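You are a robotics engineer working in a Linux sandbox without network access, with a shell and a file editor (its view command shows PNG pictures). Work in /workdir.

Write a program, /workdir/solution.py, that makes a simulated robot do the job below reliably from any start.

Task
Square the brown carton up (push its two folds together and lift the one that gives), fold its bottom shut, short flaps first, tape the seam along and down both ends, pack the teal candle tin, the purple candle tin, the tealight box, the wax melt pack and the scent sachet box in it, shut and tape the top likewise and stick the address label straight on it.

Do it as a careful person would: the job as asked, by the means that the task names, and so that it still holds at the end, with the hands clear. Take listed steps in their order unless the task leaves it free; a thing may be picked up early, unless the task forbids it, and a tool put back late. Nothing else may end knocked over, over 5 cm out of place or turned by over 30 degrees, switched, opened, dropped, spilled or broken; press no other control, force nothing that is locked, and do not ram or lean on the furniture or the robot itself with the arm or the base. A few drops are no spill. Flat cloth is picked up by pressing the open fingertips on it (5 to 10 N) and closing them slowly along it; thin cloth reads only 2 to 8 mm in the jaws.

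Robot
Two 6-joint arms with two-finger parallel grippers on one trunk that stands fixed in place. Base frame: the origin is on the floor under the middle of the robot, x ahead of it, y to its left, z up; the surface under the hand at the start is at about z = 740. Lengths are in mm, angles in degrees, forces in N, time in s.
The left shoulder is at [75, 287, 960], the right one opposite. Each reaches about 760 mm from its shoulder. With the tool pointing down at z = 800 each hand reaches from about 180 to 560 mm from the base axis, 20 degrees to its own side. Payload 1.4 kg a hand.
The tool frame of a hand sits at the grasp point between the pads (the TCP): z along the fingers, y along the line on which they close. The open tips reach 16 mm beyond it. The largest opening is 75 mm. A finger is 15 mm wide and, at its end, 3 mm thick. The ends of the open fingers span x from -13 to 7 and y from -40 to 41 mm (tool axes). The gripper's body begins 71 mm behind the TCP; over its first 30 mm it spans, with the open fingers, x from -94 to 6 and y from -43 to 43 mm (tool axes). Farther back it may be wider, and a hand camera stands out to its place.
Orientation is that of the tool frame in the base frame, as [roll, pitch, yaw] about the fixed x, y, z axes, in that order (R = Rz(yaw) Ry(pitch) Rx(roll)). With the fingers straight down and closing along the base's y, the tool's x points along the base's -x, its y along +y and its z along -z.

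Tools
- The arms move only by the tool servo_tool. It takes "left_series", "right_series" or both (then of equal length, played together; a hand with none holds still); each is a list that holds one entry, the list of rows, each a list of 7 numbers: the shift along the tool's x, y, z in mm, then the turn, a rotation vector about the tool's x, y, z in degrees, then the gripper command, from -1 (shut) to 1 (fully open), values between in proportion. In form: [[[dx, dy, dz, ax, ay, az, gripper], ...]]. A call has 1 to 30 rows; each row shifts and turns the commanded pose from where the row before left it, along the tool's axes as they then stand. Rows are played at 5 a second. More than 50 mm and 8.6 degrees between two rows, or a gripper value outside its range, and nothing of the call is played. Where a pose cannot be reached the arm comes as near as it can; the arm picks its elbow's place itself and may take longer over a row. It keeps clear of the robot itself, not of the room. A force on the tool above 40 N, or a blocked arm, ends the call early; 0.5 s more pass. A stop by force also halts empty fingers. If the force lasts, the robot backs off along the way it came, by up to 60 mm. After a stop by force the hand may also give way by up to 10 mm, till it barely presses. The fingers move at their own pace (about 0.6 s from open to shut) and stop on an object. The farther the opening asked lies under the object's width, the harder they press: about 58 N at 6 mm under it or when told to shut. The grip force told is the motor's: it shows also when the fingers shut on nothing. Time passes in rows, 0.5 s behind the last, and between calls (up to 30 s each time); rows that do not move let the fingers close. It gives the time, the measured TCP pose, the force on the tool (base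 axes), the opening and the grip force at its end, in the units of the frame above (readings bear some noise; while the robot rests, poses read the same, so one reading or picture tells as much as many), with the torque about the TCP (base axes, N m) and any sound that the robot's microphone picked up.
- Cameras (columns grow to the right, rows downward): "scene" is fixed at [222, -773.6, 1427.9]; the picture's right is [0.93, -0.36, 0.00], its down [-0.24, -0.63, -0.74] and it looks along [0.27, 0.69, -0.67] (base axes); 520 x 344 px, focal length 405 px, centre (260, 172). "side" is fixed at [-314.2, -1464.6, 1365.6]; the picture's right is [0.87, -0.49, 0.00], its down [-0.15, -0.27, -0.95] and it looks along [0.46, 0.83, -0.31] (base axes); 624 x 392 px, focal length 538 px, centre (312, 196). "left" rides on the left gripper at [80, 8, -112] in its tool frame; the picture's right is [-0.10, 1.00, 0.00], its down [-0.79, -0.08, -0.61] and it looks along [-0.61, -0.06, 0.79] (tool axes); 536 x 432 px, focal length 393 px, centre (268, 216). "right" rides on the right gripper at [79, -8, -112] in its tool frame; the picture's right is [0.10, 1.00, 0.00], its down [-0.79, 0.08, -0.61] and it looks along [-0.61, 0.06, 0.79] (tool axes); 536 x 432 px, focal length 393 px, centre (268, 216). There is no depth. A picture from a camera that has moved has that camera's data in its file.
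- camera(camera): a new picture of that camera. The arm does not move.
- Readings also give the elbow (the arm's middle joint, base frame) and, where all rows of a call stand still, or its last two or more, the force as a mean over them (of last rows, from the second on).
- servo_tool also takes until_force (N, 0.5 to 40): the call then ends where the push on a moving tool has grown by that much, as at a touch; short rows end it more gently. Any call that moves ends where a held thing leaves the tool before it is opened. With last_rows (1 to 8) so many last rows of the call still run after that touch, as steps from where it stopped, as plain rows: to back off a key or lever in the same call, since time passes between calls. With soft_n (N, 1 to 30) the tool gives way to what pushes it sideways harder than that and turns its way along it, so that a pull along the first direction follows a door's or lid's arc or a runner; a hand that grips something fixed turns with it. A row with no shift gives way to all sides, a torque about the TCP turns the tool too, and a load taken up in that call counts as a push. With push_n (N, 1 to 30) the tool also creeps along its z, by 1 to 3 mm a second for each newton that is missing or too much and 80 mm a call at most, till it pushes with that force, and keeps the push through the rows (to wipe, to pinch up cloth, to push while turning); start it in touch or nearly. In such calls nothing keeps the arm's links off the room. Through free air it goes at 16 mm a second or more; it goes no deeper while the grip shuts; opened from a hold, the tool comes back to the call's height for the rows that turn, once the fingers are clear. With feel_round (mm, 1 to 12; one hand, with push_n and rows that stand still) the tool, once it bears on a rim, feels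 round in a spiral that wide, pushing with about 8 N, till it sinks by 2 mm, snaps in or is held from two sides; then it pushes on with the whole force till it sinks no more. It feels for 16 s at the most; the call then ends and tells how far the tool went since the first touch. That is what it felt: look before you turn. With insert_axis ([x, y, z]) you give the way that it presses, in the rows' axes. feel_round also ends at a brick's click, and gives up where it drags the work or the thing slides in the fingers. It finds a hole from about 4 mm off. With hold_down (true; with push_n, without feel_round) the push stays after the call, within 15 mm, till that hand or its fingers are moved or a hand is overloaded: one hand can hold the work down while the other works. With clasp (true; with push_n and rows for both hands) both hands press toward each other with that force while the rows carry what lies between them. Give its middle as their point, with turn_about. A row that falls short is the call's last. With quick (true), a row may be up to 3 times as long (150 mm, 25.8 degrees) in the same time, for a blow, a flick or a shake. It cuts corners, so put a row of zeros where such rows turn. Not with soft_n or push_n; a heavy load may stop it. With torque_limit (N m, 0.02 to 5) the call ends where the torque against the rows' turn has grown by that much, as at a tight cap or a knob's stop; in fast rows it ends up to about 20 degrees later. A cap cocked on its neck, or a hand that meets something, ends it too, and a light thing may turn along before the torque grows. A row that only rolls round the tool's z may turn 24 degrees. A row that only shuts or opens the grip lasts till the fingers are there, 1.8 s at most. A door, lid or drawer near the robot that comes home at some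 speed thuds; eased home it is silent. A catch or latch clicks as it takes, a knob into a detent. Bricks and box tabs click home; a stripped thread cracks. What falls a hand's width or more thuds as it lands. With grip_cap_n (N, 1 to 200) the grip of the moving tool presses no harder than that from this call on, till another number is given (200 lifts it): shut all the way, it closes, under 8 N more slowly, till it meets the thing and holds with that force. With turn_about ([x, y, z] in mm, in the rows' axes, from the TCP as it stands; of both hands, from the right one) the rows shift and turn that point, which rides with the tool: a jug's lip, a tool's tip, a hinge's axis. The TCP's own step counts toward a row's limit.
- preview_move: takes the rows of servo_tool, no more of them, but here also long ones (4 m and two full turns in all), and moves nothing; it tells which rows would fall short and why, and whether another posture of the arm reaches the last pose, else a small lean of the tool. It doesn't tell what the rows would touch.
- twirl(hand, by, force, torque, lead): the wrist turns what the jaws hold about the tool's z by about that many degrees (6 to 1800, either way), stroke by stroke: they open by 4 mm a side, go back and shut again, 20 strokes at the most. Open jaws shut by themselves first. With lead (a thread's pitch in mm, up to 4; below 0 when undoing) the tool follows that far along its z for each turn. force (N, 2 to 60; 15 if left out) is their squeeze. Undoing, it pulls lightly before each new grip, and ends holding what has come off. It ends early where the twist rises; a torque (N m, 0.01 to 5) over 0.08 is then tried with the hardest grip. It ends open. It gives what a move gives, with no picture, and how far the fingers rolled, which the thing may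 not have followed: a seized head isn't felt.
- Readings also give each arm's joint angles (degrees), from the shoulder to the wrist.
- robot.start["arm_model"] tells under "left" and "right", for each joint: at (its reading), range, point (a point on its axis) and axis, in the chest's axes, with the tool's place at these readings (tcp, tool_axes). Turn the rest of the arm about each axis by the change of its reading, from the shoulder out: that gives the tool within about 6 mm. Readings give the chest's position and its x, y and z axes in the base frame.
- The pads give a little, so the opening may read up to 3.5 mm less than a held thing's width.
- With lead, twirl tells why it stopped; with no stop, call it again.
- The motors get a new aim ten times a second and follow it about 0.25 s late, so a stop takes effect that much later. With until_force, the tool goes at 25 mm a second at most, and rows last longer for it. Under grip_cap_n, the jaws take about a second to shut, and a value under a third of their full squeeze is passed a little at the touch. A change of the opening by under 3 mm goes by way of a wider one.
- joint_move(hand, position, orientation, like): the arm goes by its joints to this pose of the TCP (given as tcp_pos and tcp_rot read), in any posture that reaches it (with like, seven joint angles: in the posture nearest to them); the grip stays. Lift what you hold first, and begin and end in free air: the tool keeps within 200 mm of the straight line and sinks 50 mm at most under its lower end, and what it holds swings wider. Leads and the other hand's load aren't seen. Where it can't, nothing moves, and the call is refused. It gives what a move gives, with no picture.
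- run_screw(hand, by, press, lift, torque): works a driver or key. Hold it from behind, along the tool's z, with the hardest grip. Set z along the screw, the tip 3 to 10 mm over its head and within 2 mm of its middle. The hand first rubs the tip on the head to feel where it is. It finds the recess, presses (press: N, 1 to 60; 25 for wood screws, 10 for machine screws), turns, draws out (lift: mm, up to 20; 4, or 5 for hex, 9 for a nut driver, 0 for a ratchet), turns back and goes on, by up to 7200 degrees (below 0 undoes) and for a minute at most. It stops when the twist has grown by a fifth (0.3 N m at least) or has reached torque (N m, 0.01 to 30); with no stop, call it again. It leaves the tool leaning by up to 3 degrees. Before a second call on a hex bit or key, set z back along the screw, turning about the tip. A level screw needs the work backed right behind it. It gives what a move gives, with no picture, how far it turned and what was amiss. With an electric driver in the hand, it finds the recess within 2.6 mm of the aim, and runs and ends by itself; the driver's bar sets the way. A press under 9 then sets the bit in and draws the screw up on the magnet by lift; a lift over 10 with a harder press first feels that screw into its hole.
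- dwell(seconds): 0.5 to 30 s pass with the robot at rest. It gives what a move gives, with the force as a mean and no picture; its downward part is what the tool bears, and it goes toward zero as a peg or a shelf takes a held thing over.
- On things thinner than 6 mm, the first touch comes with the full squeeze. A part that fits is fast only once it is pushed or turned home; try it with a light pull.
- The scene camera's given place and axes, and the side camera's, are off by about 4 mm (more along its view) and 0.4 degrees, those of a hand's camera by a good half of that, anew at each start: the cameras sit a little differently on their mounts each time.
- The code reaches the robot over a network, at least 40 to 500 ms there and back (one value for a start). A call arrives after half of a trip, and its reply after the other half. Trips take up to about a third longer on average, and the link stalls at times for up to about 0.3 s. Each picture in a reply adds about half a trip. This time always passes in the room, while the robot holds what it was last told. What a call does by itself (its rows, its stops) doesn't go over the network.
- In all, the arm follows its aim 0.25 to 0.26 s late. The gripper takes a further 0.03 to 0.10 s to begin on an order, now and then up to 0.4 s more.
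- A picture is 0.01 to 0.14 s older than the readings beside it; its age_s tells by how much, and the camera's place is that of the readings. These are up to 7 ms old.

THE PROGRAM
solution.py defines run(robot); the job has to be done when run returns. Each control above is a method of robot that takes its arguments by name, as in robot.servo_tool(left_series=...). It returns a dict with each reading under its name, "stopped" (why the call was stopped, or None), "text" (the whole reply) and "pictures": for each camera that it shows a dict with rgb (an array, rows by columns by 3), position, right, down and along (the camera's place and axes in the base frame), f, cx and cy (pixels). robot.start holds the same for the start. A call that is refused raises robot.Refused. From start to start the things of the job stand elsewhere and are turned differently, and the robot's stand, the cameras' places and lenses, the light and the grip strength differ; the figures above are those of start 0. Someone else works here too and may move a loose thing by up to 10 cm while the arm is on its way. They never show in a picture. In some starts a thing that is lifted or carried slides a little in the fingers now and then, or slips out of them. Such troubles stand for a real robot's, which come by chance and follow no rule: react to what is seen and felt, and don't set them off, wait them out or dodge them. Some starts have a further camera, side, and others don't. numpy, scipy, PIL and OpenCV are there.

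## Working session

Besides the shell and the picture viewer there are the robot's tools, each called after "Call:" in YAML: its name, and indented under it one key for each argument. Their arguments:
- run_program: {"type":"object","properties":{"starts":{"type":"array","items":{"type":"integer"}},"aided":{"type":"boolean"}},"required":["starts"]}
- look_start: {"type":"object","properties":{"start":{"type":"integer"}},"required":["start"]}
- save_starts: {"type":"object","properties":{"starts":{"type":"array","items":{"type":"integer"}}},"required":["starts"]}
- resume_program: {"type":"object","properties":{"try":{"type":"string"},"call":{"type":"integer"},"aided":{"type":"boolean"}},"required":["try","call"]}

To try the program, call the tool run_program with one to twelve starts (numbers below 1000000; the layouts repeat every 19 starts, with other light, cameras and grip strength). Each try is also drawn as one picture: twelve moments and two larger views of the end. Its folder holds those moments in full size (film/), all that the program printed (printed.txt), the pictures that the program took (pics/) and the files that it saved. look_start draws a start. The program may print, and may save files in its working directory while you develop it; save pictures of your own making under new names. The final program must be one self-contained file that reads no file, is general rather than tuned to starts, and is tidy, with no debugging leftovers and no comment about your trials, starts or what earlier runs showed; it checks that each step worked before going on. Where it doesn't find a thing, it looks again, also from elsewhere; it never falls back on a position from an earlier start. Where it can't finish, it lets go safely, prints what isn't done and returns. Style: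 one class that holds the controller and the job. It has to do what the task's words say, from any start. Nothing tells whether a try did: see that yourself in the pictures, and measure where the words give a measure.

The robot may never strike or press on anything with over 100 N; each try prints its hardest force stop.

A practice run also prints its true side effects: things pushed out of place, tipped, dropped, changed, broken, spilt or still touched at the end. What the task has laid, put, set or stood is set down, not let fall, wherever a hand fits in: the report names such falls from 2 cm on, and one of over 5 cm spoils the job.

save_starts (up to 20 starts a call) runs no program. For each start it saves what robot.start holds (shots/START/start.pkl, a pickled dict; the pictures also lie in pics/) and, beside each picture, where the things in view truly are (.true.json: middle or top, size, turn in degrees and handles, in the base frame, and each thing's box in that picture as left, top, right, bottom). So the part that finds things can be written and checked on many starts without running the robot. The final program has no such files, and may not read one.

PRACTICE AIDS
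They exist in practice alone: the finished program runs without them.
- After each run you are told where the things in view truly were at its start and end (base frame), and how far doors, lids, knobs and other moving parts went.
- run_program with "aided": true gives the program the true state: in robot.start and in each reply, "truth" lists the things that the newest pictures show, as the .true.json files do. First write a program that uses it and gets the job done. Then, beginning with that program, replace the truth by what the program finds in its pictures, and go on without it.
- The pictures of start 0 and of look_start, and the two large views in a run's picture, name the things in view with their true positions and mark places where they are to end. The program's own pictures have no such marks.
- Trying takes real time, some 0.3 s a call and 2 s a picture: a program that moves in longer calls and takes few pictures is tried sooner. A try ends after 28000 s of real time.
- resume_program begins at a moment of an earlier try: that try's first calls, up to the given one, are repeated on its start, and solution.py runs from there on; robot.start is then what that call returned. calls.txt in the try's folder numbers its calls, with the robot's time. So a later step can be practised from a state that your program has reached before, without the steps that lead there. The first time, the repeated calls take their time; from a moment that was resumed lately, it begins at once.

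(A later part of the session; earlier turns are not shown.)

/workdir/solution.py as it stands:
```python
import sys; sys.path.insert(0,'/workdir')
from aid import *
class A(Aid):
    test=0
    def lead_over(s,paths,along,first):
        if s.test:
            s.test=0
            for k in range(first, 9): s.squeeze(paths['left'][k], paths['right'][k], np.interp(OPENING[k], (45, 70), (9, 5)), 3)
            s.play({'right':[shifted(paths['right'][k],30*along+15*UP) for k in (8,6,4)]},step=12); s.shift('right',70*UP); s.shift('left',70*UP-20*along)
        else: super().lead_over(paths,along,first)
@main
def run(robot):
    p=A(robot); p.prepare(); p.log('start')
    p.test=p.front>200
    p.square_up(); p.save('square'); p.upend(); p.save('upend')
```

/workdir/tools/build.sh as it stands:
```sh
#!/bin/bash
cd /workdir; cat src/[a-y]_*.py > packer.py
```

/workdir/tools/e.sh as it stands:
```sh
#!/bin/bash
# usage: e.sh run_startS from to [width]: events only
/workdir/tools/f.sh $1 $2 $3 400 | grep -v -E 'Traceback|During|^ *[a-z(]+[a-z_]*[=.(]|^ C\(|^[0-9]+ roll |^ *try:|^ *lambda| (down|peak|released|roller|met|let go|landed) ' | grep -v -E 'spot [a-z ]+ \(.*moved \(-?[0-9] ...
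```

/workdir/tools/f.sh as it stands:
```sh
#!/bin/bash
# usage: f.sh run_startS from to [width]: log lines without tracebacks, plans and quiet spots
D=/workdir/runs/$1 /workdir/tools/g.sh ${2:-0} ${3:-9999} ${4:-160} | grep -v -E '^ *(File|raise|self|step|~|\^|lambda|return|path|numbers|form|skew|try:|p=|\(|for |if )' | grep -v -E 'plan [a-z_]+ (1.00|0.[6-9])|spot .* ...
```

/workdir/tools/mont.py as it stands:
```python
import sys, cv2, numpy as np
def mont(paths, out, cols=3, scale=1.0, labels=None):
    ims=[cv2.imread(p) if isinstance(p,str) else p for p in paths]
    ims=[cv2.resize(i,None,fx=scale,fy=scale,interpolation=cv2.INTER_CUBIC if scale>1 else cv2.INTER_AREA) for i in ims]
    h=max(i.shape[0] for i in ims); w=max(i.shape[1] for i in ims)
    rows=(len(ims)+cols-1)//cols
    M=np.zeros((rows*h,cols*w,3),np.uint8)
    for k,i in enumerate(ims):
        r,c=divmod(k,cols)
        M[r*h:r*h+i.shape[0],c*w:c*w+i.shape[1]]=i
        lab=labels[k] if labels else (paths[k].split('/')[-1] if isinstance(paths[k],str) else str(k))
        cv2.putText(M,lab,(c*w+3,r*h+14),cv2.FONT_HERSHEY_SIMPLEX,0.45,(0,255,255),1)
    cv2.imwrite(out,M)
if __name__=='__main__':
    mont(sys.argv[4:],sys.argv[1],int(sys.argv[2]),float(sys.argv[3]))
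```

Call:
run_program:
  starts: [41,22,40,59,25,31]
  aided: true

```text
start 41: the program ran to its end; ended at 506 s after 249 calls; force stops 1, the hardest at 40 N; side effects: none; picture: runs/107_start41/film.png
truly, at the start (base frame, mm): brown carton middle [335.0, -197.0, 742.0], turned -103.0 degrees; candle tin middle [203.0, 81.0, 759.0], turned -15.0 degrees; brown carton inside top [292.0, -186.0, 818.0], turned -103.0 degrees; candle tin middle [323.0, 153.0, 759.0], turned 108.0 degrees; tealight box middle [321.0, 30.0, 758.0], turned 119.0 degrees; wax melt pack middle [260.0, 268.0, 752.0], turned -99.0 degrees; scent sachet box middle [470.0, 159.0, 751.0], turned -96.0 degrees; address label middle [408.0, 43.0, 815.0], turned -88.0 degrees; brown carton left wall middle [342.0, -167.0, 748.0], turned to 2.0 degrees (shut 90.0, open 0.0); brown carton left top flap middle [425.0, -187.0, 748.0], turned to 0.0 degrees (shut 90.0, open 0.0); brown carton front top flap middle [422.0, -217.0, 742.0], turned to 0.0 degrees (shut 90.0, open 0.0); brown carton left bottom flap middle [260.0, -148.0, 748.0], turned to 0.0 degrees (shut 90.0, open 0.0); brown carton front bottom flap middle [249.0, -176.0, 742.0], turned to 0.0 degrees (shut 90.0, open 0.0); label feeder middle [441.0, 44.0, 777.0], turned -88.0 degrees; brown carton back wall middle [301.0, -342.0, 751.0], turned to 178.0 degrees (shut 90.0, open 0.0); brown carton back top flap middle [387.0, -363.0, 751.0], turned to 0.0 degrees (shut 90.0, open 0.0)
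truly, at the end (base frame, mm): brown carton middle [342.0, -253.0, 866.0], turned -64.0 degrees; candle tin middle [203.0, 81.0, 759.0], turned -15.0 degrees; brown carton inside top [411.0, -220.0, 911.0], turned -64.0 degrees; candle tin middle [323.0, 153.0, 759.0], turned 108.0 degrees; tealight box middle [321.0, 30.0, 758.0], turned 119.0 degrees; wax melt pack middle [260.0, 268.0, 752.0], turned -99.0 degrees; scent sachet box middle [470.0, 159.0, 751.0], turned -96.0 degrees; address label middle [403.0, 54.0, 815.0], turned -94.0 degrees; red tape gun middle [379.0, -597.0, 769.0], turned 14.0 degrees; brown carton front bottom flap middle [342.0, -253.0, 955.0], turned to 1.0 degrees (shut 90.0, open 0.0)
truly, parts that move: brown carton left wall turns from 90 (shut) to 0 (open) degrees: 2 at the start, 2 to 135 on the way, 83.1 at the end; brown carton left top flap turns from 90 (shut) to 0 (open) degrees: 0 at the start, -0.1 to 9.1 on the way, 1 at the end; brown carton front top flap turns from 90 (shut) to 0 (open) degrees: 0 at the start, -0.1 to 0.7 on the way, 0.2 at the end; brown carton left bottom flap turns from 90 (shut) to 0 (open) degrees: 0 at the start, -1.2 to 0 on the way, -1.1 at the end; brown carton front bottom flap turns from 90 (shut) to 0 (open) degrees: 0 at the start, 0 to 1 on the way, 1 at the end; brown carton back wall turns from 90 (shut) to 0 (open) degrees: 178 at the start, 45 to 178 on the way, 96.9 at the end; brown carton back top flap turns from 90 (shut) to 0 (open) degrees: 0 at the start, -0.1 to 0.2 on the way, 0.2 at the end; brown carton right bottom flap turns from 90 (shut) to 0 (open) degrees: -0 at the start, -1.8 to -0 on the way, -0.6 at the end

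start 22: the program ran to its end; ended at 512 s after 255 calls; force stops 0; side effects: none; picture: runs/107_start22/film.png
truly, at the start (base frame, mm): candle tin middle [203.0, 81.0, 759.0], turned -15.0 degrees; brown carton inside top [292.0, -186.0, 818.0], turned -103.0 degrees; candle tin middle [323.0, 153.0, 759.0], turned 108.0 degrees; tealight box middle [321.0, 30.0, 758.0], turned 119.0 degrees; wax melt pack middle [260.0, 268.0, 752.0], turned -99.0 degrees; scent sachet box middle [470.0, 159.0, 751.0], turned -96.0 degrees; address label middle [408.0, 43.0, 815.0], turned -88.0 degrees; brown carton left bottom flap middle [260.0, -148.0, 748.0], turned to 0.0 degrees (shut 90.0, open 0.0); brown carton left wall middle [342.0, -167.0, 748.0], turned to 2.0 degrees (shut 90.0, open 0.0); brown carton front bottom flap middle [249.0, -176.0, 742.0], turned to 0.0 degrees (shut 90.0, open 0.0); brown carton left top flap middle [425.0, -187.0, 748.0], turned to 0.0 degrees (shut 90.0, open 0.0); brown carton front top flap middle [422.0, -217.0, 742.0], turned to 0.0 degrees (shut 90.0, open 0.0); brown carton back bottom flap middle [214.0, -322.0, 751.0], turned to 0.0 degrees (shut 90.0, open 0.0); brown carton back wall middle [301.0, -342.0, 751.0], turned to 178.0 degrees (shut 90.0, open 0.0); brown carton right bottom flap middle [211.0, -352.0, 744.0], turned to -0.0 degrees (shut 90.0, open 0.0); brown carton right wall middle [294.0, -372.0, 744.0], turned to 2.0 degrees (shut 90.0, open 0.0)
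truly, at the end (base frame, mm): brown carton middle [340.0, -229.0, 866.0], turned -68.0 degrees; brown carton inside top [411.0, -200.0, 911.0], turned -68.0 degrees; candle tin middle [323.0, 153.0, 759.0], turned 108.0 degrees; tealight box middle [319.0, 37.0, 758.0], turned 118.0 degrees; wax melt pack middle [260.0, 268.0, 752.0], turned -99.0 degrees; address label middle [402.0, 55.0, 815.0], turned -95.0 degrees; red tape gun middle [379.0, -594.0, 769.0], turned 14.0 degrees; brown carton front bottom flap middle [340.0, -229.0, 955.0], turned to 1.0 degrees (shut 90.0, open 0.0)
truly, parts that move: brown carton left bottom flap turns from 90 (shut) to 0 (open) degrees: 0 at the start, -3 to 0 on the way, -1.3 at the end; brown carton left wall turns from 90 (shut) to 0 (open) degrees: 2 at the start, 2 to 135 on the way, 94.9 at the end; brown carton front bottom flap turns from 90 (shut) to 0 (open) degrees: 0 at the start, 0 to 1.1 on the way, 1 at the end; brown carton left top flap turns from 90 (shut) to 0 (open) degrees: 0 at the start, 0 to 6.6 on the way, 1.1 at the end; brown carton front top flap turns from 90 (shut) to 0 (open) degrees: 0 at the start, 0 to 1.2 on the way, 0.6 at the end; brown carton back bottom flap turns from 90 (shut) to 0 (open) degrees: 0 at the start, -14.4 to 15 on the way, -2.1 at the end; brown carton back wall turns from 90 (shut) to 0 (open) degrees: 178 at the start, 45 to 178 on the way, 85.1 at the end; brown carton right bottom flap turns from 90 (shut) to 0 (open) degrees: -0 at the start, -12.8 to -0 on the way, -3.9 at the end

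start 40: the program ran to its end; ended at 603 s after 316 calls; force stops 1, the hardest at 40 N; side effects: none; picture: runs/107_start40/film.png
truly, at the start (base frame, mm): brown carton middle [323.0, -225.0, 742.0], turned -90.0 degrees; candle tin middle [361.0, 0.0, 759.0], turned -98.0 degrees; brown carton inside top [278.0, -225.0, 818.0], turned -90.0 degrees; candle tin middle [392.0, 83.0, 759.0], turned 67.0 degrees; tealight box middle [497.0, -110.0, 758.0], turned -101.0 degrees; wax melt pack middle [379.0, 208.0, 752.0], turned -154.0 degrees; scent sachet box middle [230.0, 93.0, 751.0], turned 160.0 degrees; address label middle [466.0, 10.0, 815.0], turned -90.0 degrees; brown carton left wall middle [323.0, -195.0, 748.0], turned to 2.0 degrees (shut 90.0, open 0.0); brown carton left bottom flap middle [238.0, -195.0, 748.0], turned to 0.0 degrees (shut 90.0, open 0.0); brown carton front bottom flap middle [234.0, -225.0, 742.0], turned to 0.0 degrees (shut 90.0, open 0.0); brown carton left top flap middle [408.0, -195.0, 748.0], turned to 0.0 degrees (shut 90.0, open 0.0); brown carton front top flap middle [412.0, -225.0, 742.0], turned to 0.0 degrees (shut 90.0, open 0.0); brown carton back wall middle [323.0, -375.0, 751.0], turned to 178.0 degrees (shut 90.0, open 0.0); brown carton back bottom flap middle [234.0, -375.0, 751.0], turned to 0.0 degrees (shut 90.0, open 0.0); brown carton back top flap middle [412.0, -375.0, 751.0], turned to 0.0 degrees (shut 90.0, open 0.0)
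truly, at the end (base frame, mm): brown carton middle [322.0, -259.0, 866.0], turned -65.0 degrees; candle tin middle [315.0, 76.0, 759.0], turned -131.0 degrees; brown carton inside top [391.0, -226.0, 911.0], turned -65.0 degrees; candle tin middle [392.0, 83.0, 759.0], turned 67.0 degrees; tealight box middle [260.0, -40.0, 758.0], turned -118.0 degrees; wax melt pack middle [379.0, 208.0, 752.0], turned -154.0 degrees; scent sachet box middle [230.0, 93.0, 751.0], turned 160.0 degrees; address label middle [466.0, 10.0, 815.0], turned -90.0 degrees; red tape gun middle [357.0, -626.0, 769.0], turned 10.0 degrees; brown carton front bottom flap middle [322.0, -259.0, 955.0], turned to 1.1 degrees (shut 90.0, open 0.0); brown carton right bottom flap middle [441.0, -334.0, 951.0], turned to -0.0 degrees (shut 90.0, open 0.0); brown carton right wall middle [441.0, -334.0, 866.0], turned to 80.7 degrees (shut 90.0, open 0.0); brown carton front top flap middle [322.0, -259.0, 778.0], turned to 1.2 degrees (shut 90.0, open 0.0); brown carton right top flap middle [441.0, -334.0, 782.0], turned to -0.0 degrees (shut 90.0, open 0.0)
truly, parts that move: brown carton left wall turns from 90 (shut) to 0 (open) degrees: 2 at the start, 2 to 135 on the way, 80.7 at the end; brown carton left bottom flap turns from 90 (shut) to 0 (open) degrees: 0 at the start, 0 to 0.5 on the way, 0.4 at the end; brown carton front bottom flap turns from 90 (shut) to 0 (open) degrees: 0 at the start, 0 to 1.2 on the way, 1.1 at the end; brown carton left top flap turns from 90 (shut) to 0 (open) degrees: 0 at the start, 0 to 22 on the way, 8.7 at the end; brown carton front top flap turns from 90 (shut) to 0 (open) degrees: 0 at the start, -0.7 to 1.2 on the way, 1.2 at the end; brown carton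 back wall turns from 90 (shut) to 0 (open) degrees: 178 at the start, 45 to 178 on the way, 99.3 at the end; brown carton back bottom flap turns from 90 (shut) to 0 (open) degrees: 0 at the start, -14.1 to 0.1 on the way, -1.4 at the end; brown carton back top flap turns from 90 (shut) to 0 (open) degrees: 0 at the start, -12.6 to 0.1 on the way, -1 at the end

start 59: the program ran to its end; ended at 451 s after 250 calls; force stops 1, the hardest at 42 N; side effects: none; picture: runs/107_start59/film.png
truly, at the start (base frame, mm): brown carton middle [323.0, -225.0, 742.0], turned -90.0 degrees; candle tin middle [361.0, 0.0, 759.0], turned -98.0 degrees; brown carton inside top [278.0, -225.0, 818.0], turned -90.0 degrees; candle tin middle [392.0, 83.0, 759.0], turned 67.0 degrees; tealight box middle [497.0, -110.0, 758.0], turned -101.0 degrees; wax melt pack middle [379.0, 208.0, 752.0], turned -154.0 degrees; scent sachet box middle [230.0, 93.0, 751.0], turned 160.0 degrees; address label middle [466.0, 10.0, 815.0], turned -90.0 degrees; brown carton left wall middle [323.0, -195.0, 748.0], turned to 2.0 degrees (shut 90.0, open 0.0); brown carton left top flap middle [408.0, -195.0, 748.0], turned to 0.0 degrees (shut 90.0, open 0.0); brown carton left bottom flap middle [238.0, -195.0, 748.0], turned to 0.0 degrees (shut 90.0, open 0.0); brown carton front top flap middle [412.0, -225.0, 742.0], turned to 0.0 degrees (shut 90.0, open 0.0); brown carton front bottom flap middle [234.0, -225.0, 742.0], turned to 0.0 degrees (shut 90.0, open 0.0); brown carton back wall middle [323.0, -375.0, 751.0], turned to 178.0 degrees (shut 90.0, open 0.0); brown carton back top flap middle [412.0, -375.0, 751.0], turned to 0.0 degrees (shut 90.0,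 open 0.0); brown carton back bottom flap middle [234.0, -375.0, 751.0], turned to 0.0 degrees (shut 90.0, open 0.0)
truly, at the end (base frame, mm): brown carton middle [389.0, -243.0, 742.0], turned -51.0 degrees; candle tin middle [315.0, 72.0, 759.0], turned -157.0 degrees; brown carton inside top [354.0, -270.0, 818.0], turned -51.0 degrees; candle tin middle [392.0, 83.0, 759.0], turned 67.0 degrees; tealight box middle [246.0, 3.0, 758.0], turned -106.0 degrees; wax melt pack middle [379.0, 208.0, 752.0], turned -154.0 degrees; scent sachet box middle [230.0, 93.0, 751.0], turned 160.0 degrees; address label middle [466.0, 10.0, 815.0], turned -90.0 degrees; brown carton back bottom flap middle [345.0, -329.0, 890.0], turned to 0.0 degrees (shut 90.0, open 0.0); red tape gun middle [357.0, -626.0, 769.0], turned 10.0 degrees; brown carton right bottom flap middle [402.0, -395.0, 815.0], turned to -0.0 degrees (shut 90.0, open 0.0); brown carton left bottom flap middle [269.0, -228.0, 816.0], turned to 0.0 degrees (shut 90.0, open 0.0); brown carton back wall middle [414.0, -274.0, 890.0], turned to 105.5 degrees (shut 90.0, open 0.0); brown carton right wall middle [468.0, -342.0, 816.0], turned to 74.5 degrees (shut 90.0, open 0.0)
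truly, parts that move: brown carton left wall turns from 90 (shut) to 0 (open) degrees: 2 at the start, 2 to 135 on the way, 74.5 at the end; brown carton left top flap turns from 90 (shut) to 0 (open) degrees: 0 at the start, 0 to 10 on the way, 1.3 at the end; brown carton left bottom flap turns from 90 (shut) to 0 (open) degrees: 0 at the start, 0 to 0 on the way, 0 at the end; brown carton front top flap turns from 90 (shut) to 0 (open) degrees: 0 at the start, 0 to 1.3 on the way, 1.1 at the end; brown carton front bottom flap turns from 90 (shut) to 0 (open) degrees: 0 at the start, 0 to 1.3 on the way, 1.2 at the end; brown carton back wall turns from 90 (shut) to 0 (open) degrees: 178 at the start, 45 to 178 on the way, 105.5 at the end; brown carton back top flap turns from 90 (shut) to 0 (open) degrees: 0 at the start, -1.3 to 0 on the way, -1.1 at the end; brown carton back bottom flap turns from 90 (shut) to 0 (open) degrees: 0 at the start, 0 to 0 on the way, 0 at the end
EXC

start 25: the program ran to its end; ended at 615 s after 303 calls; force stops 0; side effects: none; picture: runs/107_start25/film.png
truly, at the start (base frame, mm): brown carton middle [358.0, -112.0, 742.0], turned -81.0 degrees; candle tin middle [275.0, 85.0, 759.0], turned -64.0 degrees; brown carton inside top [314.0, -119.0, 818.0], turned -81.0 degrees; candle tin middle [392.0, 316.0, 759.0], turned 105.0 degrees; tealight box middle [418.0, 120.0, 758.0], turned -86.0 degrees; wax melt pack middle [321.0, 178.0, 752.0], turned 166.0 degrees; scent sachet box middle [493.0, 246.0, 751.0], turned 130.0 degrees; address label middle [575.0, 28.0, 815.0], turned -72.0 degrees; brown carton left bottom flap middle [270.0, -95.0, 748.0], turned to 0.0 degrees (shut 90.0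, open 0.0); brown carton front bottom flap middle [270.0, -125.0, 742.0], turned to 0.0 degrees (shut 90.0, open 0.0); brown carton left wall middle [354.0, -82.0, 748.0], turned to 2.0 degrees (shut 90.0, open 0.0); brown carton left top flap middle [438.0, -69.0, 748.0], turned to 0.0 degrees (shut 90.0, open 0.0); brown carton front top flap middle [446.0, -99.0, 742.0], turned to 0.0 degrees (shut 90.0, open 0.0); brown carton back bottom flap middle [293.0, -273.0, 751.0], turned to 0.0 degrees (shut 90.0, open 0.0); brown carton back wall middle [381.0, -260.0, 751.0], turned to 178.0 degrees (shut 90.0, open 0.0); label feeder middle [606.0, 38.0, 777.0], turned -72.0 degrees
truly, at the end (base frame, mm): brown carton middle [296.0, -308.0, 866.0], turned -3.0 degrees; candle tin middle [275.0, 85.0, 759.0], turned -64.0 degrees; brown carton inside top [300.0, -232.0, 911.0], turned -3.0 degrees; candle tin middle [392.0, 316.0, 759.0], turned 105.0 degrees; tealight box middle [435.0, 191.0, 758.0], turned -7.0 degrees; wax melt pack middle [321.0, 178.0, 752.0], turned 166.0 degrees; scent sachet box middle [493.0, 246.0, 751.0], turned 130.0 degrees; address label middle [575.0, 28.0, 815.0], turned -72.0 degrees; brown carton front bottom flap middle [296.0, -307.0, 955.0], turned to 1.2 degrees (shut 90.0, open 0.0); brown carton left bottom flap middle [213.0, -230.0, 951.0], turned to 1.3 degrees (shut 90.0, open 0.0); brown carton left wall middle [212.0, -229.0, 866.0], turned to 75.0 degrees (shut 90.0, open 0.0); brown carton front top flap middle [296.0, -308.0, 778.0], turned to 0.6 degrees (shut 90.0, open 0.0); brown carton left top flap middle [212.0, -229.0, 782.0], turned to -0.7 degrees (shut 90.0, open 0.0)
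truly, parts that move: brown carton left bottom flap turns from 90 (shut) to 0 (open) degrees: 0 at the start, 0 to 2 on the way, 1.3 at the end; brown carton front bottom flap turns from 90 (shut) to 0 (open) degrees: 0 at the start, -1.3 to 1.5 on the way, 1.2 at the end; brown carton left wall turns from 90 (shut) to 0 (open) degrees: 2 at the start, 2 to 135 on the way, 75 at the end; brown carton left top flap turns from 90 (shut) to 0 (open) degrees: 0 at the start, -0.7 to 0 on the way, -0.7 at the end; brown carton front top flap turns from 90 (shut) to 0 (open) degrees: 0 at the start, 0 to 1.3 on the way, 0.6 at the end; brown carton back bottom flap turns from 90 (shut) to 0 (open) degrees: 0 at the start, 0 to 17.3 on the way, 4.4 at the end; brown carton back wall turns from 90 (shut) to 0 (open) degrees: 178 at the start, 45 to 178 on the way, 105 at the end; brown carton right bottom flap turns from 90 (shut) to 0 (open) degrees: -0 at the start, -0.6 to -0 on the way, -0.6 at the end
EXC

start 31: the program ran to its end; ended at 336 s after 153 calls; force stops 0; side effects: none; picture: runs/107_start31/film.png
truly, at the start (base frame, mm): brown carton middle [433.0, -73.0, 742.0], turned -102.0 degrees; candle tin middle [444.0, 102.0, 759.0], turned 40.0 degrees; brown carton inside top [390.0, -63.0, 818.0], turned -102.0 degrees; candle tin middle [323.0, 332.0, 759.0], turned -118.0 degrees; tealight box middle [436.0, 209.0, 758.0], turned 96.0 degrees; wax melt pack middle [335.0, 241.0, 752.0], turned 2.0 degrees; scent sachet box middle [550.0, 281.0, 751.0], turned -16.0 degrees; address label middle [592.0, 104.0, 815.0], turned -90.0 degrees; brown carton front bottom flap middle [346.0, -54.0, 742.0], turned to 0.0 degrees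 (shut 90.0, open 0.0); brown carton left bottom flap middle [356.0, -25.0, 748.0], turned to 0.0 degrees (shut 90.0, open 0.0); brown carton back bottom flap middle [315.0, -200.0, 751.0], turned to 0.0 degrees (shut 90.0, open 0.0); brown carton right bottom flap middle [312.0, -231.0, 744.0], turned to -0.0 degrees (shut 90.0, open 0.0); brown carton left wall middle [439.0, -43.0, 748.0], turned to 2.0 degrees (shut 90.0, open 0.0); brown carton back wall middle [401.0, -219.0, 751.0], turned to 178.0 degrees (shut 90.0, open 0.0); brown carton right wall middle [395.0, -249.0, 744.0], turned to 2.0 degrees (shut 90.0, open 0.0); brown carton left top flap middle [523.0, -61.0, 748.0], turned to 0.0 degrees (shut 90.0, open 0.0)
truly, at the end (base frame, mm): brown carton middle [331.0, -194.0, 866.0], turned -57.0 degrees; candle tin middle [444.0, 102.0, 759.0], turned 40.0 degrees; brown carton inside top [395.0, -152.0, 911.0], turned -57.0 degrees; candle tin middle [323.0, 332.0, 759.0], turned -118.0 degrees; tealight box middle [436.0, 209.0, 758.0], turned 96.0 degrees; wax melt pack middle [335.0, 241.0, 752.0], turned 2.0 degrees; scent sachet box middle [550.0, 281.0, 751.0], turned -16.0 degrees; address label middle [592.0, 104.0, 815.0], turned -90.0 degrees
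truly, parts that move: brown carton front bottom flap turns from 90 (shut) to 0 (open) degrees: 0 at the start, 0 to 0.3 on the way, 0.3 at the end; brown carton left bottom flap turns from 90 (shut) to 0 (open) degrees: 0 at the start, 0 to 0 on the way, -0 at the end; brown carton back bottom flap turns from 90 (shut) to 0 (open) degrees: 0 at the start, -14.4 to 0 on the way, -2.4 at the end; brown carton right bottom flap turns from 90 (shut) to 0 (open) degrees: -0 at the start, -0 to -0 on the way, 0 at the end; brown carton left wall turns from 90 (shut) to 0 (open) degrees: 2 at the start, 2 to 135 on the way, 86 at the end; brown carton back wall turns from 90 (shut) to 0 (open) degrees: 178 at the start, 45 to 178 on the way, 94 at the end; brown carton right wall turns from 90 (shut) to 0 (open) degrees: 2 at the start, 2 to 135 on the way, 86 at the end; brown carton left top flap turns from 90 (shut) to 0 (open) degrees: 0 at the start, 0 to 0 on the way, 0 at the end
```

```bash
cd /workdir; for s in 59 25; do echo == $s; tools/e.sh 107_start$s 70 9999 150 | grep -v -E "spot (teal|purple|wax|scent|tealight)| (took|put) " | tail -32; grep -E "Failed:|Error" runs/107_start$s/log.txt | tail -2; done; for s in 41 40; do grep -B2 -A1 STOP runs/107_start$s/log.txt | cut -c1-170; done
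```

```text
== 59
97 dragged 2 True C(310 -225 742)y-94t0
136 prised -6 -32 C(306 -196 742)y-89t0 kw=136 lw=44 rw=44
136 opened True 5.3 C(306 -196 742)y-89t0 kw=136 lw=44 rw=44
 STOP 145 stopped in row 9 (right hand): force 42 N 
145 over C(310 -188 742)y-88t0 kw=124 lw=56 rw=56
148 squared C(310 -188 742)y-88t0 kw=135 lw=45 rw=45
155 inspect (253, 153, 90) [ 313.7 -181.5 -87.6 36.8] [0.4 0.7 0.5 0.7 0.6 0.5 0.5 0.7 0.3 0.2] C(310 -188 742)y-88t0 kw=135 rw=45
##### square call 155 t 256.3
155 plan opening 0.20 [-5. 0. -3. 25.] 2.3s
 why left slack 28@12 q[ 32. 38. 132. -32. 46. 48.]; solid 3 teal candle tin ball -20 moment 11; touched 14 table ball -42 moment 11; gap 39@16
 why right slack 24@19 q[ -4. -13. 136. 32. 89. -3.]; solid 7 tape gun ball -22 moment 1; touched 27 table ball -41 moment 1; gap 39@16
173 over C(311 -175 746)y-89t2 kw=45 ltf=10 lw=135 rw=135
176 squared C(313 -172 742)y-90t0
182 inspect (253, 153, 90) [ 317.1 -175.3 -90.9 -1.5] [0.2 0.2 0.6 0.7 0.6 0.7 0.5 0.7] C(313 -172 742)y-90t0
182 plan stand_up -1.26 [-34. 53. 37.] 0.7s
 why left slack 11@0 q[ 92. 24. 149. -70. 126. -68.]; solid 85 tealight box ball -35 moment 1; touched 20 0 ball -41 moment 4; gap 161@6
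192 shoved -1.2 C(402 -232 751)y-61t4 kw=102 lw=78 rw=78
204 spot carton (426 -230 -73) moved (13 -0 -8) 0.49 1.27 err (18 15 -12)
207 spot carton (417 -243 -63) moved (-9 -12 10) 0.64 0.73 err (9 3 -2)
214 shoved -2.3 C(391 -244 748)y-51t3 kw=106 lw=74 rw=74
packer.Failed: the carton is not to be found
== 25
72 dragged 2 True C(384 -124 742)y-88t0
114 prised -2 -30 C(387 -97 742)y-88t0 kw=135 lw=45 rw=45
114 opened True 5.3 C(387 -97 742)y-88t0 kw=135 lw=45 rw=45
128 inspect (253, 153, 90) [ 386.8 -111.4 -88.5 53.7] [0.2 0.3 0.9 0.9 0.9 0.9] C(387 -100 742)y-88t0
##### square call 128 t 200.6
147 over C(390 -115 742)y-87t0 kw=45 lw=135 rw=135
150 squared C(389 -111 742)y-87t0
156 inspect (253, 153, 90) [ 388.7 -120.6 -88.2 0.4] [0.2 0.1 0.7 0.7 0.6 0.1 0.7 0.7] C(389 -111 742)y-87t0
163 pinched 32.7 C(392 -108 758)y-86t8 kbf=7 kw=100 lw=80 rw=80
167 up C(391 -177 856)y-45t73 kbf=11 lw=83 rw=83
175 inspect (153, 177, 0) [460.6 -87.4 -35.4 -1.3] [0.9 0.7 0.4 0.9 0.3 0.2 0. 0. ] C(416 -142 866)y-37t90
186 shoved -11.2 C(357 -194 866)y-29t90 kw=116 lw=64 rw=64
198 spot carton (392 -129 -28) moved (-8 31 28) 0.41 1.10 err ?
198 plan shove 0.42 [ 43. -17. 3. 34. 6. 54.] 3.2s
211 spot carton (392 -129 -28) moved (0 0 -0) 0.42 1.12 err ?
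211 plan shove 0.45 [ 44. -10. -10. 34. 7. 55.] 3.1s
249 spot carton (374 -148 -28) moved (-18 -19 1) 0.48 1.04 err ?
249 plan shove 0.32 [ 53. -10. -8. 34. 5. 53.] 3.3s
 why left slack 12@0 q[ 69. 0. 140. -7. 115. 106.]; solid 84 teal candle tin ball -17 moment 10; touched 21 0 ball -39 moment 5; gap 180@2
 why right slack 5@0 q[ -8. 54. 54. 83. 28. -64.]; solid 83 tape gun ball -10 moment 1; touched 3 0 ball -17 moment 2; gap 180@2
267 spot carton (468 -32 -112) moved (94 116 -84) 0.36 1.25 err ?
packer.Failed: the carton is not to be found
154 prised -3 -31 L(303 -137 746)(3 9 6) R(293 -443 847)(2 -9 4) C(300 -238 742)y-94t0 kbf=3 kw=132 lw=48 rw=48
154 opened True 4.3 L(303 -137 746)(3 9 6) R(293 -443 847)(2 -9 4) C(300 -238 742)y-94t0 kbf=3 kw=132 lw=48 rw=48
  STOP 161 stopped in row 3 (left hand): the force on the tool passed its limit at 40 N (the readings are from after the stop); the commanded pose is now the measured one
163 over L(308 -17 851)(0 1 -1) R(301 -239 838)(2 -1 17) C(296 -226 742)y-95t0 FEEDER(-5 11 0) kw=45 lw=135 rw=135
##### square call 207 t 330.9 wall ser:179/883/202s cam:27/0/16s dwe:1/10/3s cpu 13s
207 plan opening 0.78 [-6. 11. -3. 21.] 1.9s
  STOP 218 stopped in row 3 (left hand): the force on the tool passed its limit at 40 N (the readings are from after the stop); the commanded pose is now the measured one
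226 over L(323 16 853)(-1 -0 -0) R(385 -213 841)(-2 -8 12) C(361 -210 744)y-81t1 ktf=-12 kw=45 lw=135 rw=135
```

```bash
cd /workdir; ls runs/107_start59/*.state runs/107_start40/*.state | xargs -n1 basename | tr '\n' ' '; grep -E "layout|plan opening|levels|prised|opened|over|squared" runs/107_start40/log.txt runs/107_start59/log.txt | cut -d: -f2- | cut -c1-170; cat tools/r.sh; sed -n '156,166p' runs/107_start25/calls.txt | cut -c1-120; grep -E "plan stand_up|^1[56][0-9] " runs/107_start25/log.txt | cut -c1-200
```

```text
carry@33.state carry@53.state drag@75.state shove@236.state shove@279.state square.state square@149.state square@95.state stand_up@235.state upend.state carry@32.state carry@53.state drag@74.state shove@183.state shove@204.state square.state square@102.state stand_up@182.state 33 layout 184.0 [ 410. -272.  -78.] [ 412.5 -230.   -64.8] [ 425.  -220.   -66.4] [ 334.4 -300.9  -89.5] [476.1  16.3  -0. ] [ 375.2 -657.6    3.8] C(323 -225 742)y-90t0 
95 plan opening 0.48 [10. 30. -2. 16.] 2.2s
105 levels (-1.0 -4.4) L(378 -77 739)(-8 10 16) R(430 -489 737)(-2 1 3) C(389 -206 742)y-83t0 kw=178
133 prised 12 -11 L(371 -78 742)(-2 9 6) R(442 -419 849)(5 -14 3) C(378 -180 772)y-76t16 kw=178
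136 opened False 5.3 L(377 -75 742)(-2 1 2) R(429 -458 745)(-1 3 1) C(375 -187 742)y-79t0 kw=178
145 opened None 6.6 L(372 -94 750)(-1 2 2) R(416 -427 779)(-1 0 -0) C(377 -203 745)y-78t2 kw=178
149 plan opening 0.73 [ 5. 19. -3. 18.] 2.2s
159 levels (-1.4 -4.2) L(354 -76 740)(-6 8 11) R(443 -483 737)(-4 1 3) C(377 -203 742)y-78t0 kw=178
188 prised -5 -33 L(350 -78 743)(-2 4 -2) R(432 -389 850)(4 -8 5) C(364 -183 742)y-74t0 kw=136 lw=44 rw=44
188 opened True 4.3 L(350 -78 743)(-2 4 -2) R(432 -389 850)(4 -8 5) C(364 -183 742)y-74t0 kw=136 lw=44 rw=44
197 over L(333 35 856)(0 1 -1) R(387 -222 876)(-7 6 35) C(366 -183 742)y-74t0 ktf=-6 kw=69 ltf=22 lw=111 rw=111
200 squared L(333 35 857)(-0 1 -2) R(422 -346 921)(-2 0 0) C(367 -192 742)y-76t0 kw=110 ltf=9 lw=70 rw=70
207 plan opening 0.78 [-6. 11. -3. 21.] 1.9s
226 over L(323 16 853)(-1 -0 -0) R(385 -213 841)(-2 -8 12) C(361 -210 744)y-81t1 ktf=-12 kw=45 lw=135 rw=135
229 squared L(323 16 853)(-0 1 -1) R(430 -352 923)(-2 1 -1) C(363 -203 742)y-79t0 kw=91 ltf=9 lw=89 rw=89
32 layout 184.0 [ 310.  -296.   -94.7] [ 412.5 -230.   -64.8] [ 434.4 -220.   -63.9] [ 331.2 -290.8  -90.7] [474.8  16.6  -0.2] [ 363.5 -609.3    9.5] C(323 -225 742)y-90
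102 plan opening 0.97 [ 3. 14. -2. 28.] 0.9s
110 levels (0.8 1.2) L(327 -88 742)(-1 2 6) R(296 -501 742)(-3 -3 9) C(310 -225 742)y-94t0 kw=178
136 prised -6 -32 L(321 -87 743)(-1 5 0) R(310 -417 854)(0 -11 6) C(306 -196 742)y-89t0 kw=136 lw=44 rw=44
136 opened True 5.3 L(321 -87 743)(-1 5 0) R(310 -417 854)(0 -11 6) C(306 -196 742)y-89t0 kw=136 lw=44 rw=44
145 over L(337 27 855)(0 0 1) R(318 -263 895)(1 2 -1) C(310 -188 742)y-88t0 kw=124 lw=56 rw=56
148 squared L(337 27 855)(0 0 -0) R(311 -364 904)(1 -0 0) C(310 -188 742)y-88t0 kw=135 lw=45 rw=45
155 plan opening 0.20 [-5.  0. -3. 25.] 2.3s
173 over L(306 39 854)(1 -1 -1) R(321 -184 841)(-1 -4 12) C(311 -175 746)y-89t2 kw=45 ltf=10 lw=135 rw=135
176 squared L(306 39 854)(1 0 -1) R(329 -343 911)(1 -1 -1) C(313 -172 742)y-90t0 kw=92 lw=88 rw=88
#!/bin/bash
# usage: r.sh 'python body using p, first'
cd /workdir; tools/build.sh
{ echo "import sys; sys.path.insert(0,'/workdir')
from aid import *
@main
def run(robot):
    p,first=auto(robot); GOODSLOG[0]=1"; echo "$1" | sed 's/^/    /'; } > solution.py
156 257.9 s servo_tool
157 268.0 s servo_tool
158 274.2 s servo_tool
159 274.2 s camera
160 275.0 s servo_tool
161 275.8 s servo_tool
162 277.5 s servo_tool
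163 279.1 s servo_tool
164 284.4 s servo_tool
165 285.2 s servo_tool
166 286.0 s servo_tool
150 squared L(382 109 857)(0 -0 -0) R(397 -275 919)(-1 -1 -1) C(389 -111 742)y-87t0 kw=93 lw=87 rw=87
156 inspect (253, 153, 90) [ 388.7 -120.6  -88.2    0.4] [0.2 0.1 0.7 0.7 0.6 0.1 0.7 0.7] C(389 -111 742)y-87t0
156 plan stand_up 0.90 [ 3. 58. 27.] 0.8s
156 plan stand_up 0.90 [ 3. 58. 27.] 0.8s
156 plan stand_up 0.90 [ 3. 58. 27.] 0.8s
159 spot carton (386 -114 -87) moved (-3 6 1) 0.97 0.63 err (-3 1 0)
163 pinched 32.7 L(297 -137 907)(-0 0 0) C(392 -108 758)y-86t8 kbf=7 kw=100 lw=80 rw=80
167 up L(482 -135 988)(2 2 7) C(391 -177 856)y-45t73 kbf=11 kw=97 lw=83 rw=83
168 down L(484 -136 984)(2 2 11) C(390 -176 857)y-46t75 kbf=16 kw=97 lw=83 rw=83
```

```bash
cd /workdir; for f in runs/10[4-7]_*/log.txt; do awk -v n=$(echo $f|cut -d/ -f2) '/plan stand_up/{p=$0; sub(/.*stand_up /,"",p); sub(/ [0-9.]+s$/,"",p); s=1} /pinched/&&s{c=$0; sub(/.* C\(/,"C(",c); print n,p,$3,substr(c,1,28); s=0}' $f; done | awk '{gsub(/ +/," "); print}' | cut -c1-90 | sed 's/_start/_/' | paste - - | head -30; python3 tools/mont.py view/a.png 2 1 runs/107_start25/v159_scene.jpg runs/107_start25/s172_scene.jpg
```

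```text
104_19 1.00 [-15. 45.] 2.6 C(416 -157 743)y-88t2 kbf=-1	104_19 1.00 [-10. 35.] 2.7 C(441 -86 896)y-65t179 fbf=9
104_20 0.87 [16. 53.] 2.9 C(382 -166 743)y-55t1 kbf=-1	104_20 1.00 [-15. 44.] 2.8 C(412 -140 896)y-53t180 fbf=
104_22 0.15 [-8. 55.] 2.5 C(397 -162 747)y-63t3 kbf=-1	104_23 1.00 [-17. 44.] 2.7 C(418 -146 743)y-89t2 kbf=-1
104_23 1.00 [-11. 37.] 2.7 C(436 -132 896)y-56t179 fbf=	104_24 1.00 [-18. 48.] 2.7 C(446 -203 745)y-98t3 kbf=-1
104_24 1.00 [-11. 43.] 2.7 C(427 -128 896)y-53t179 fbf=	104_25 0.88 [17. 51.] 2.6 C(390 -115 743)y-89t1 kbf=-1
104_25 1.00 [15. 48.] 2.5 C(390 -118 896)y-52t179 fbf=	104_26 1.00 [-17. 43.] 2.6 C(444 -134 743)y-85t1 kbf=-1
104_26 1.00 [10. 51.] 2.7 C(403 -146 896)y-56t180 fbf=	104_27 0.91 [ 8. 50.] 2.5 C(422 -115 744)y-95t3 kbf=-1
104_27 1.00 [-11. 41.] 2.8 C(431 -132 896)y-53t180 fbf=	104_28 1.00 [-16. 45.] 2.6 C(451 -146 744)y-94t2 kbf=-1
104_30 0.50 [ 8. 49.] 2.4 C(379 -142 743)y-96t2 kbf=-1	104_30 1.00 [24. 43.] 2.6 C(404 -180 896)y-67t179 fbf=
104_31 1.00 [-19. 45.] 3.0 C(395 -187 743)y-96t2 kbf=-1	104_31 1.00 [-11. 37.] 2.7 C(432 -135 896)y-57t179 fbf=
105_21 0.72 [-45. 58. 47.] 2.7 C(408 -221 743)y-62t1 kbf=-1	105_22 1.00 [-13. 56. 36.] 2.9 C(401 -203 743)y-62t1 kbf=-1
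105_37 1.00 [-14. 52. 38.] 2.5 C(405 -164 742)y-56t1 kbf=-1	105_41 1.00 [-16. 51. 35.] 2.7 C(404 -197 742)y-62t0 kbf=-1
106_22 1.00 [-15. 57. 39.] 2.6 C(394 -185 743)y-58t1 FEEDER	107_22 0.90 [-2. 58. 24.] 2.7 C(390 -201 743)y-69t1 FEEDER
107_25 0.90 [ 3. 58. 27.] 32.7 C(392 -108 758)y-86t8 kbf=7 	107_31 1.00 [-15. 45. 37.] 2.6 C(397 -174 743)y-92t2 kbf=-1
107_40 0.65 [-34. 58. 47.] 2.9 C(402 -226 742)y-63t1 kbf=-1	107_41 0.99 [-18. 56. 37.] 33.0 C(407 -233 757)y-68t8 FEEDER
```

```bash
cd /workdir; for r in 107_start22 107_start40 107_start41 107_start31 104_start25; do grep -m1 -B4 -A1 " pinched" runs/$r/log.txt | grep -v why | cut -c1-150; echo; done; grep -n "^FLAP\|^HALF_LONG\|FLAP =" src/a_head.py
```

```text
216 inspect (253, 153, 90) [ 392.9 -210.4  -66.5    4.2] [0.5 0.9 0.1 0.1 0.5 0.9 0.2 0.2] C(390 -204 742)y-68t0 FEEDER(-6 12 0) kbf=7 rbf=-5
216 plan stand_up 0.90 [ 1. 58. 26.] 0.2s
216 plan stand_up 0.90 [-2. 58. 24.] 0.2s
219 spot carton (391 -209 -67) moved (-1 2 -1) 0.87 0.75 err (-1 -1 1)
224 pinched 2.7 L(316 -268 914)(-0 0 1) C(390 -201 743)y-69t1 FEEDER(-6 12 0) kbf=-14 kw=96 lw=84 rbf=-5 rw=84
227 up L(483 -185 973)(1 1 0) C(328 -215 875)y-63t90 FEEDER(-6 12 0) kw=96 lw=84 rbf=-5 rw=84

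294 spot carton (420 -227 -63) moved (7 3 1) 0.86 0.72 err (11 11 -0)
298 inspect (253, 153, 90) [ 419.2 -229.3  -60.6    7.6] [0.3 0.8 0.1 0.3 0.1 0.5] C(404 -229 742)y-63t0 kw=98 rw=82
298 plan stand_up 0.65 [-34.  58.  47.] 0.7s
301 spot carton (419 -225 -63) moved (0 4 -3) 0.77 0.72 err (11 13 -0)
304 pinched 2.9 L(341 -275 910)(1 -2 1) C(402 -226 742)y-63t1 kbf=-14 kw=99 lw=81 rw=81
307 up L(481 -198 975)(-1 1 -2) C(323 -260 878)y-65t90 kw=99 lw=81 rw=81

190 inspect (253, 153, 90) [ 409.3 -237.5  -72.5   -2.9] [0.1 0.6 0.2 0.2 0.1 0.6 0.2 0.2] C(402 -233 742)y-70t0 FEEDER(-5 11 0) kbf=3
190 plan stand_up 1.00 [-18.  56.  31.] 0.1s
190 plan stand_up 0.99 [-18.  56.  37.] 0.1s
193 spot carton (409 -234 -70) moved (-0 4 2) 0.83 0.78 err (5 4 -0)
196 pinched 33.0 L(318 -253 903)(0 -1 -0) C(407 -233 757)y-68t8 FEEDER(-5 11 0) kbf=3 kw=99 lw=81 rw=81
200 up L(478 -188 973)(5 -5 0) C(362 -255 873)y-50t87 FEEDER(-5 11 0) kbf=4 kw=102 lw=78 rw=78

136 plan stand_up 1.00 [-18.  44.  34.] 0.2s
136 plan stand_up 1.00 [-14.  45.  36.] 0.2s
136 plan stand_up 1.00 [-15.  45.  37.] 0.2s
139 spot carton (396 -171 -93) moved (-0 5 -0) 0.98 0.97 err (-2 5 0)
143 pinched 2.6 L(309 -164 914)(0 -0 0) C(397 -174 743)y-92t2 kbf=-14 kw=92 lw=88 rw=88
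145 up L(460 -111 972)(-3 3 -2) C(333 -197 876)y-57t89 kbf=-3 kw=92 lw=88 rw=88

##### square call 127 t 196.5 wall ser:86/338/95s cam:7/0/4s dwe:1/10/2s cpu 2s
127 plan stand_up 0.88 [17. 51.] 0.7s
127 plan stand_up 0.88 [17. 51.] 0.7s
130 spot carton (388 -116 -89) moved (-1 0 0) 1.00 0.63 err (-4 -0 -1)
133 pinched 2.6 L(299 -148 915)(0 -0 1) C(390 -115 743)y-89t1 kbf=-14 kw=91 lw=89 rw=89
137 up L(480 -141 971)(4 -3 0) C(335 -196 878)y-56t90 kw=92 lw=88 rw=88

50:HALF_LONG, HALF_WIDE, WALL, FLAP, CARD = 106.8, 76.7, 101.0, 76.0, 3.0
```

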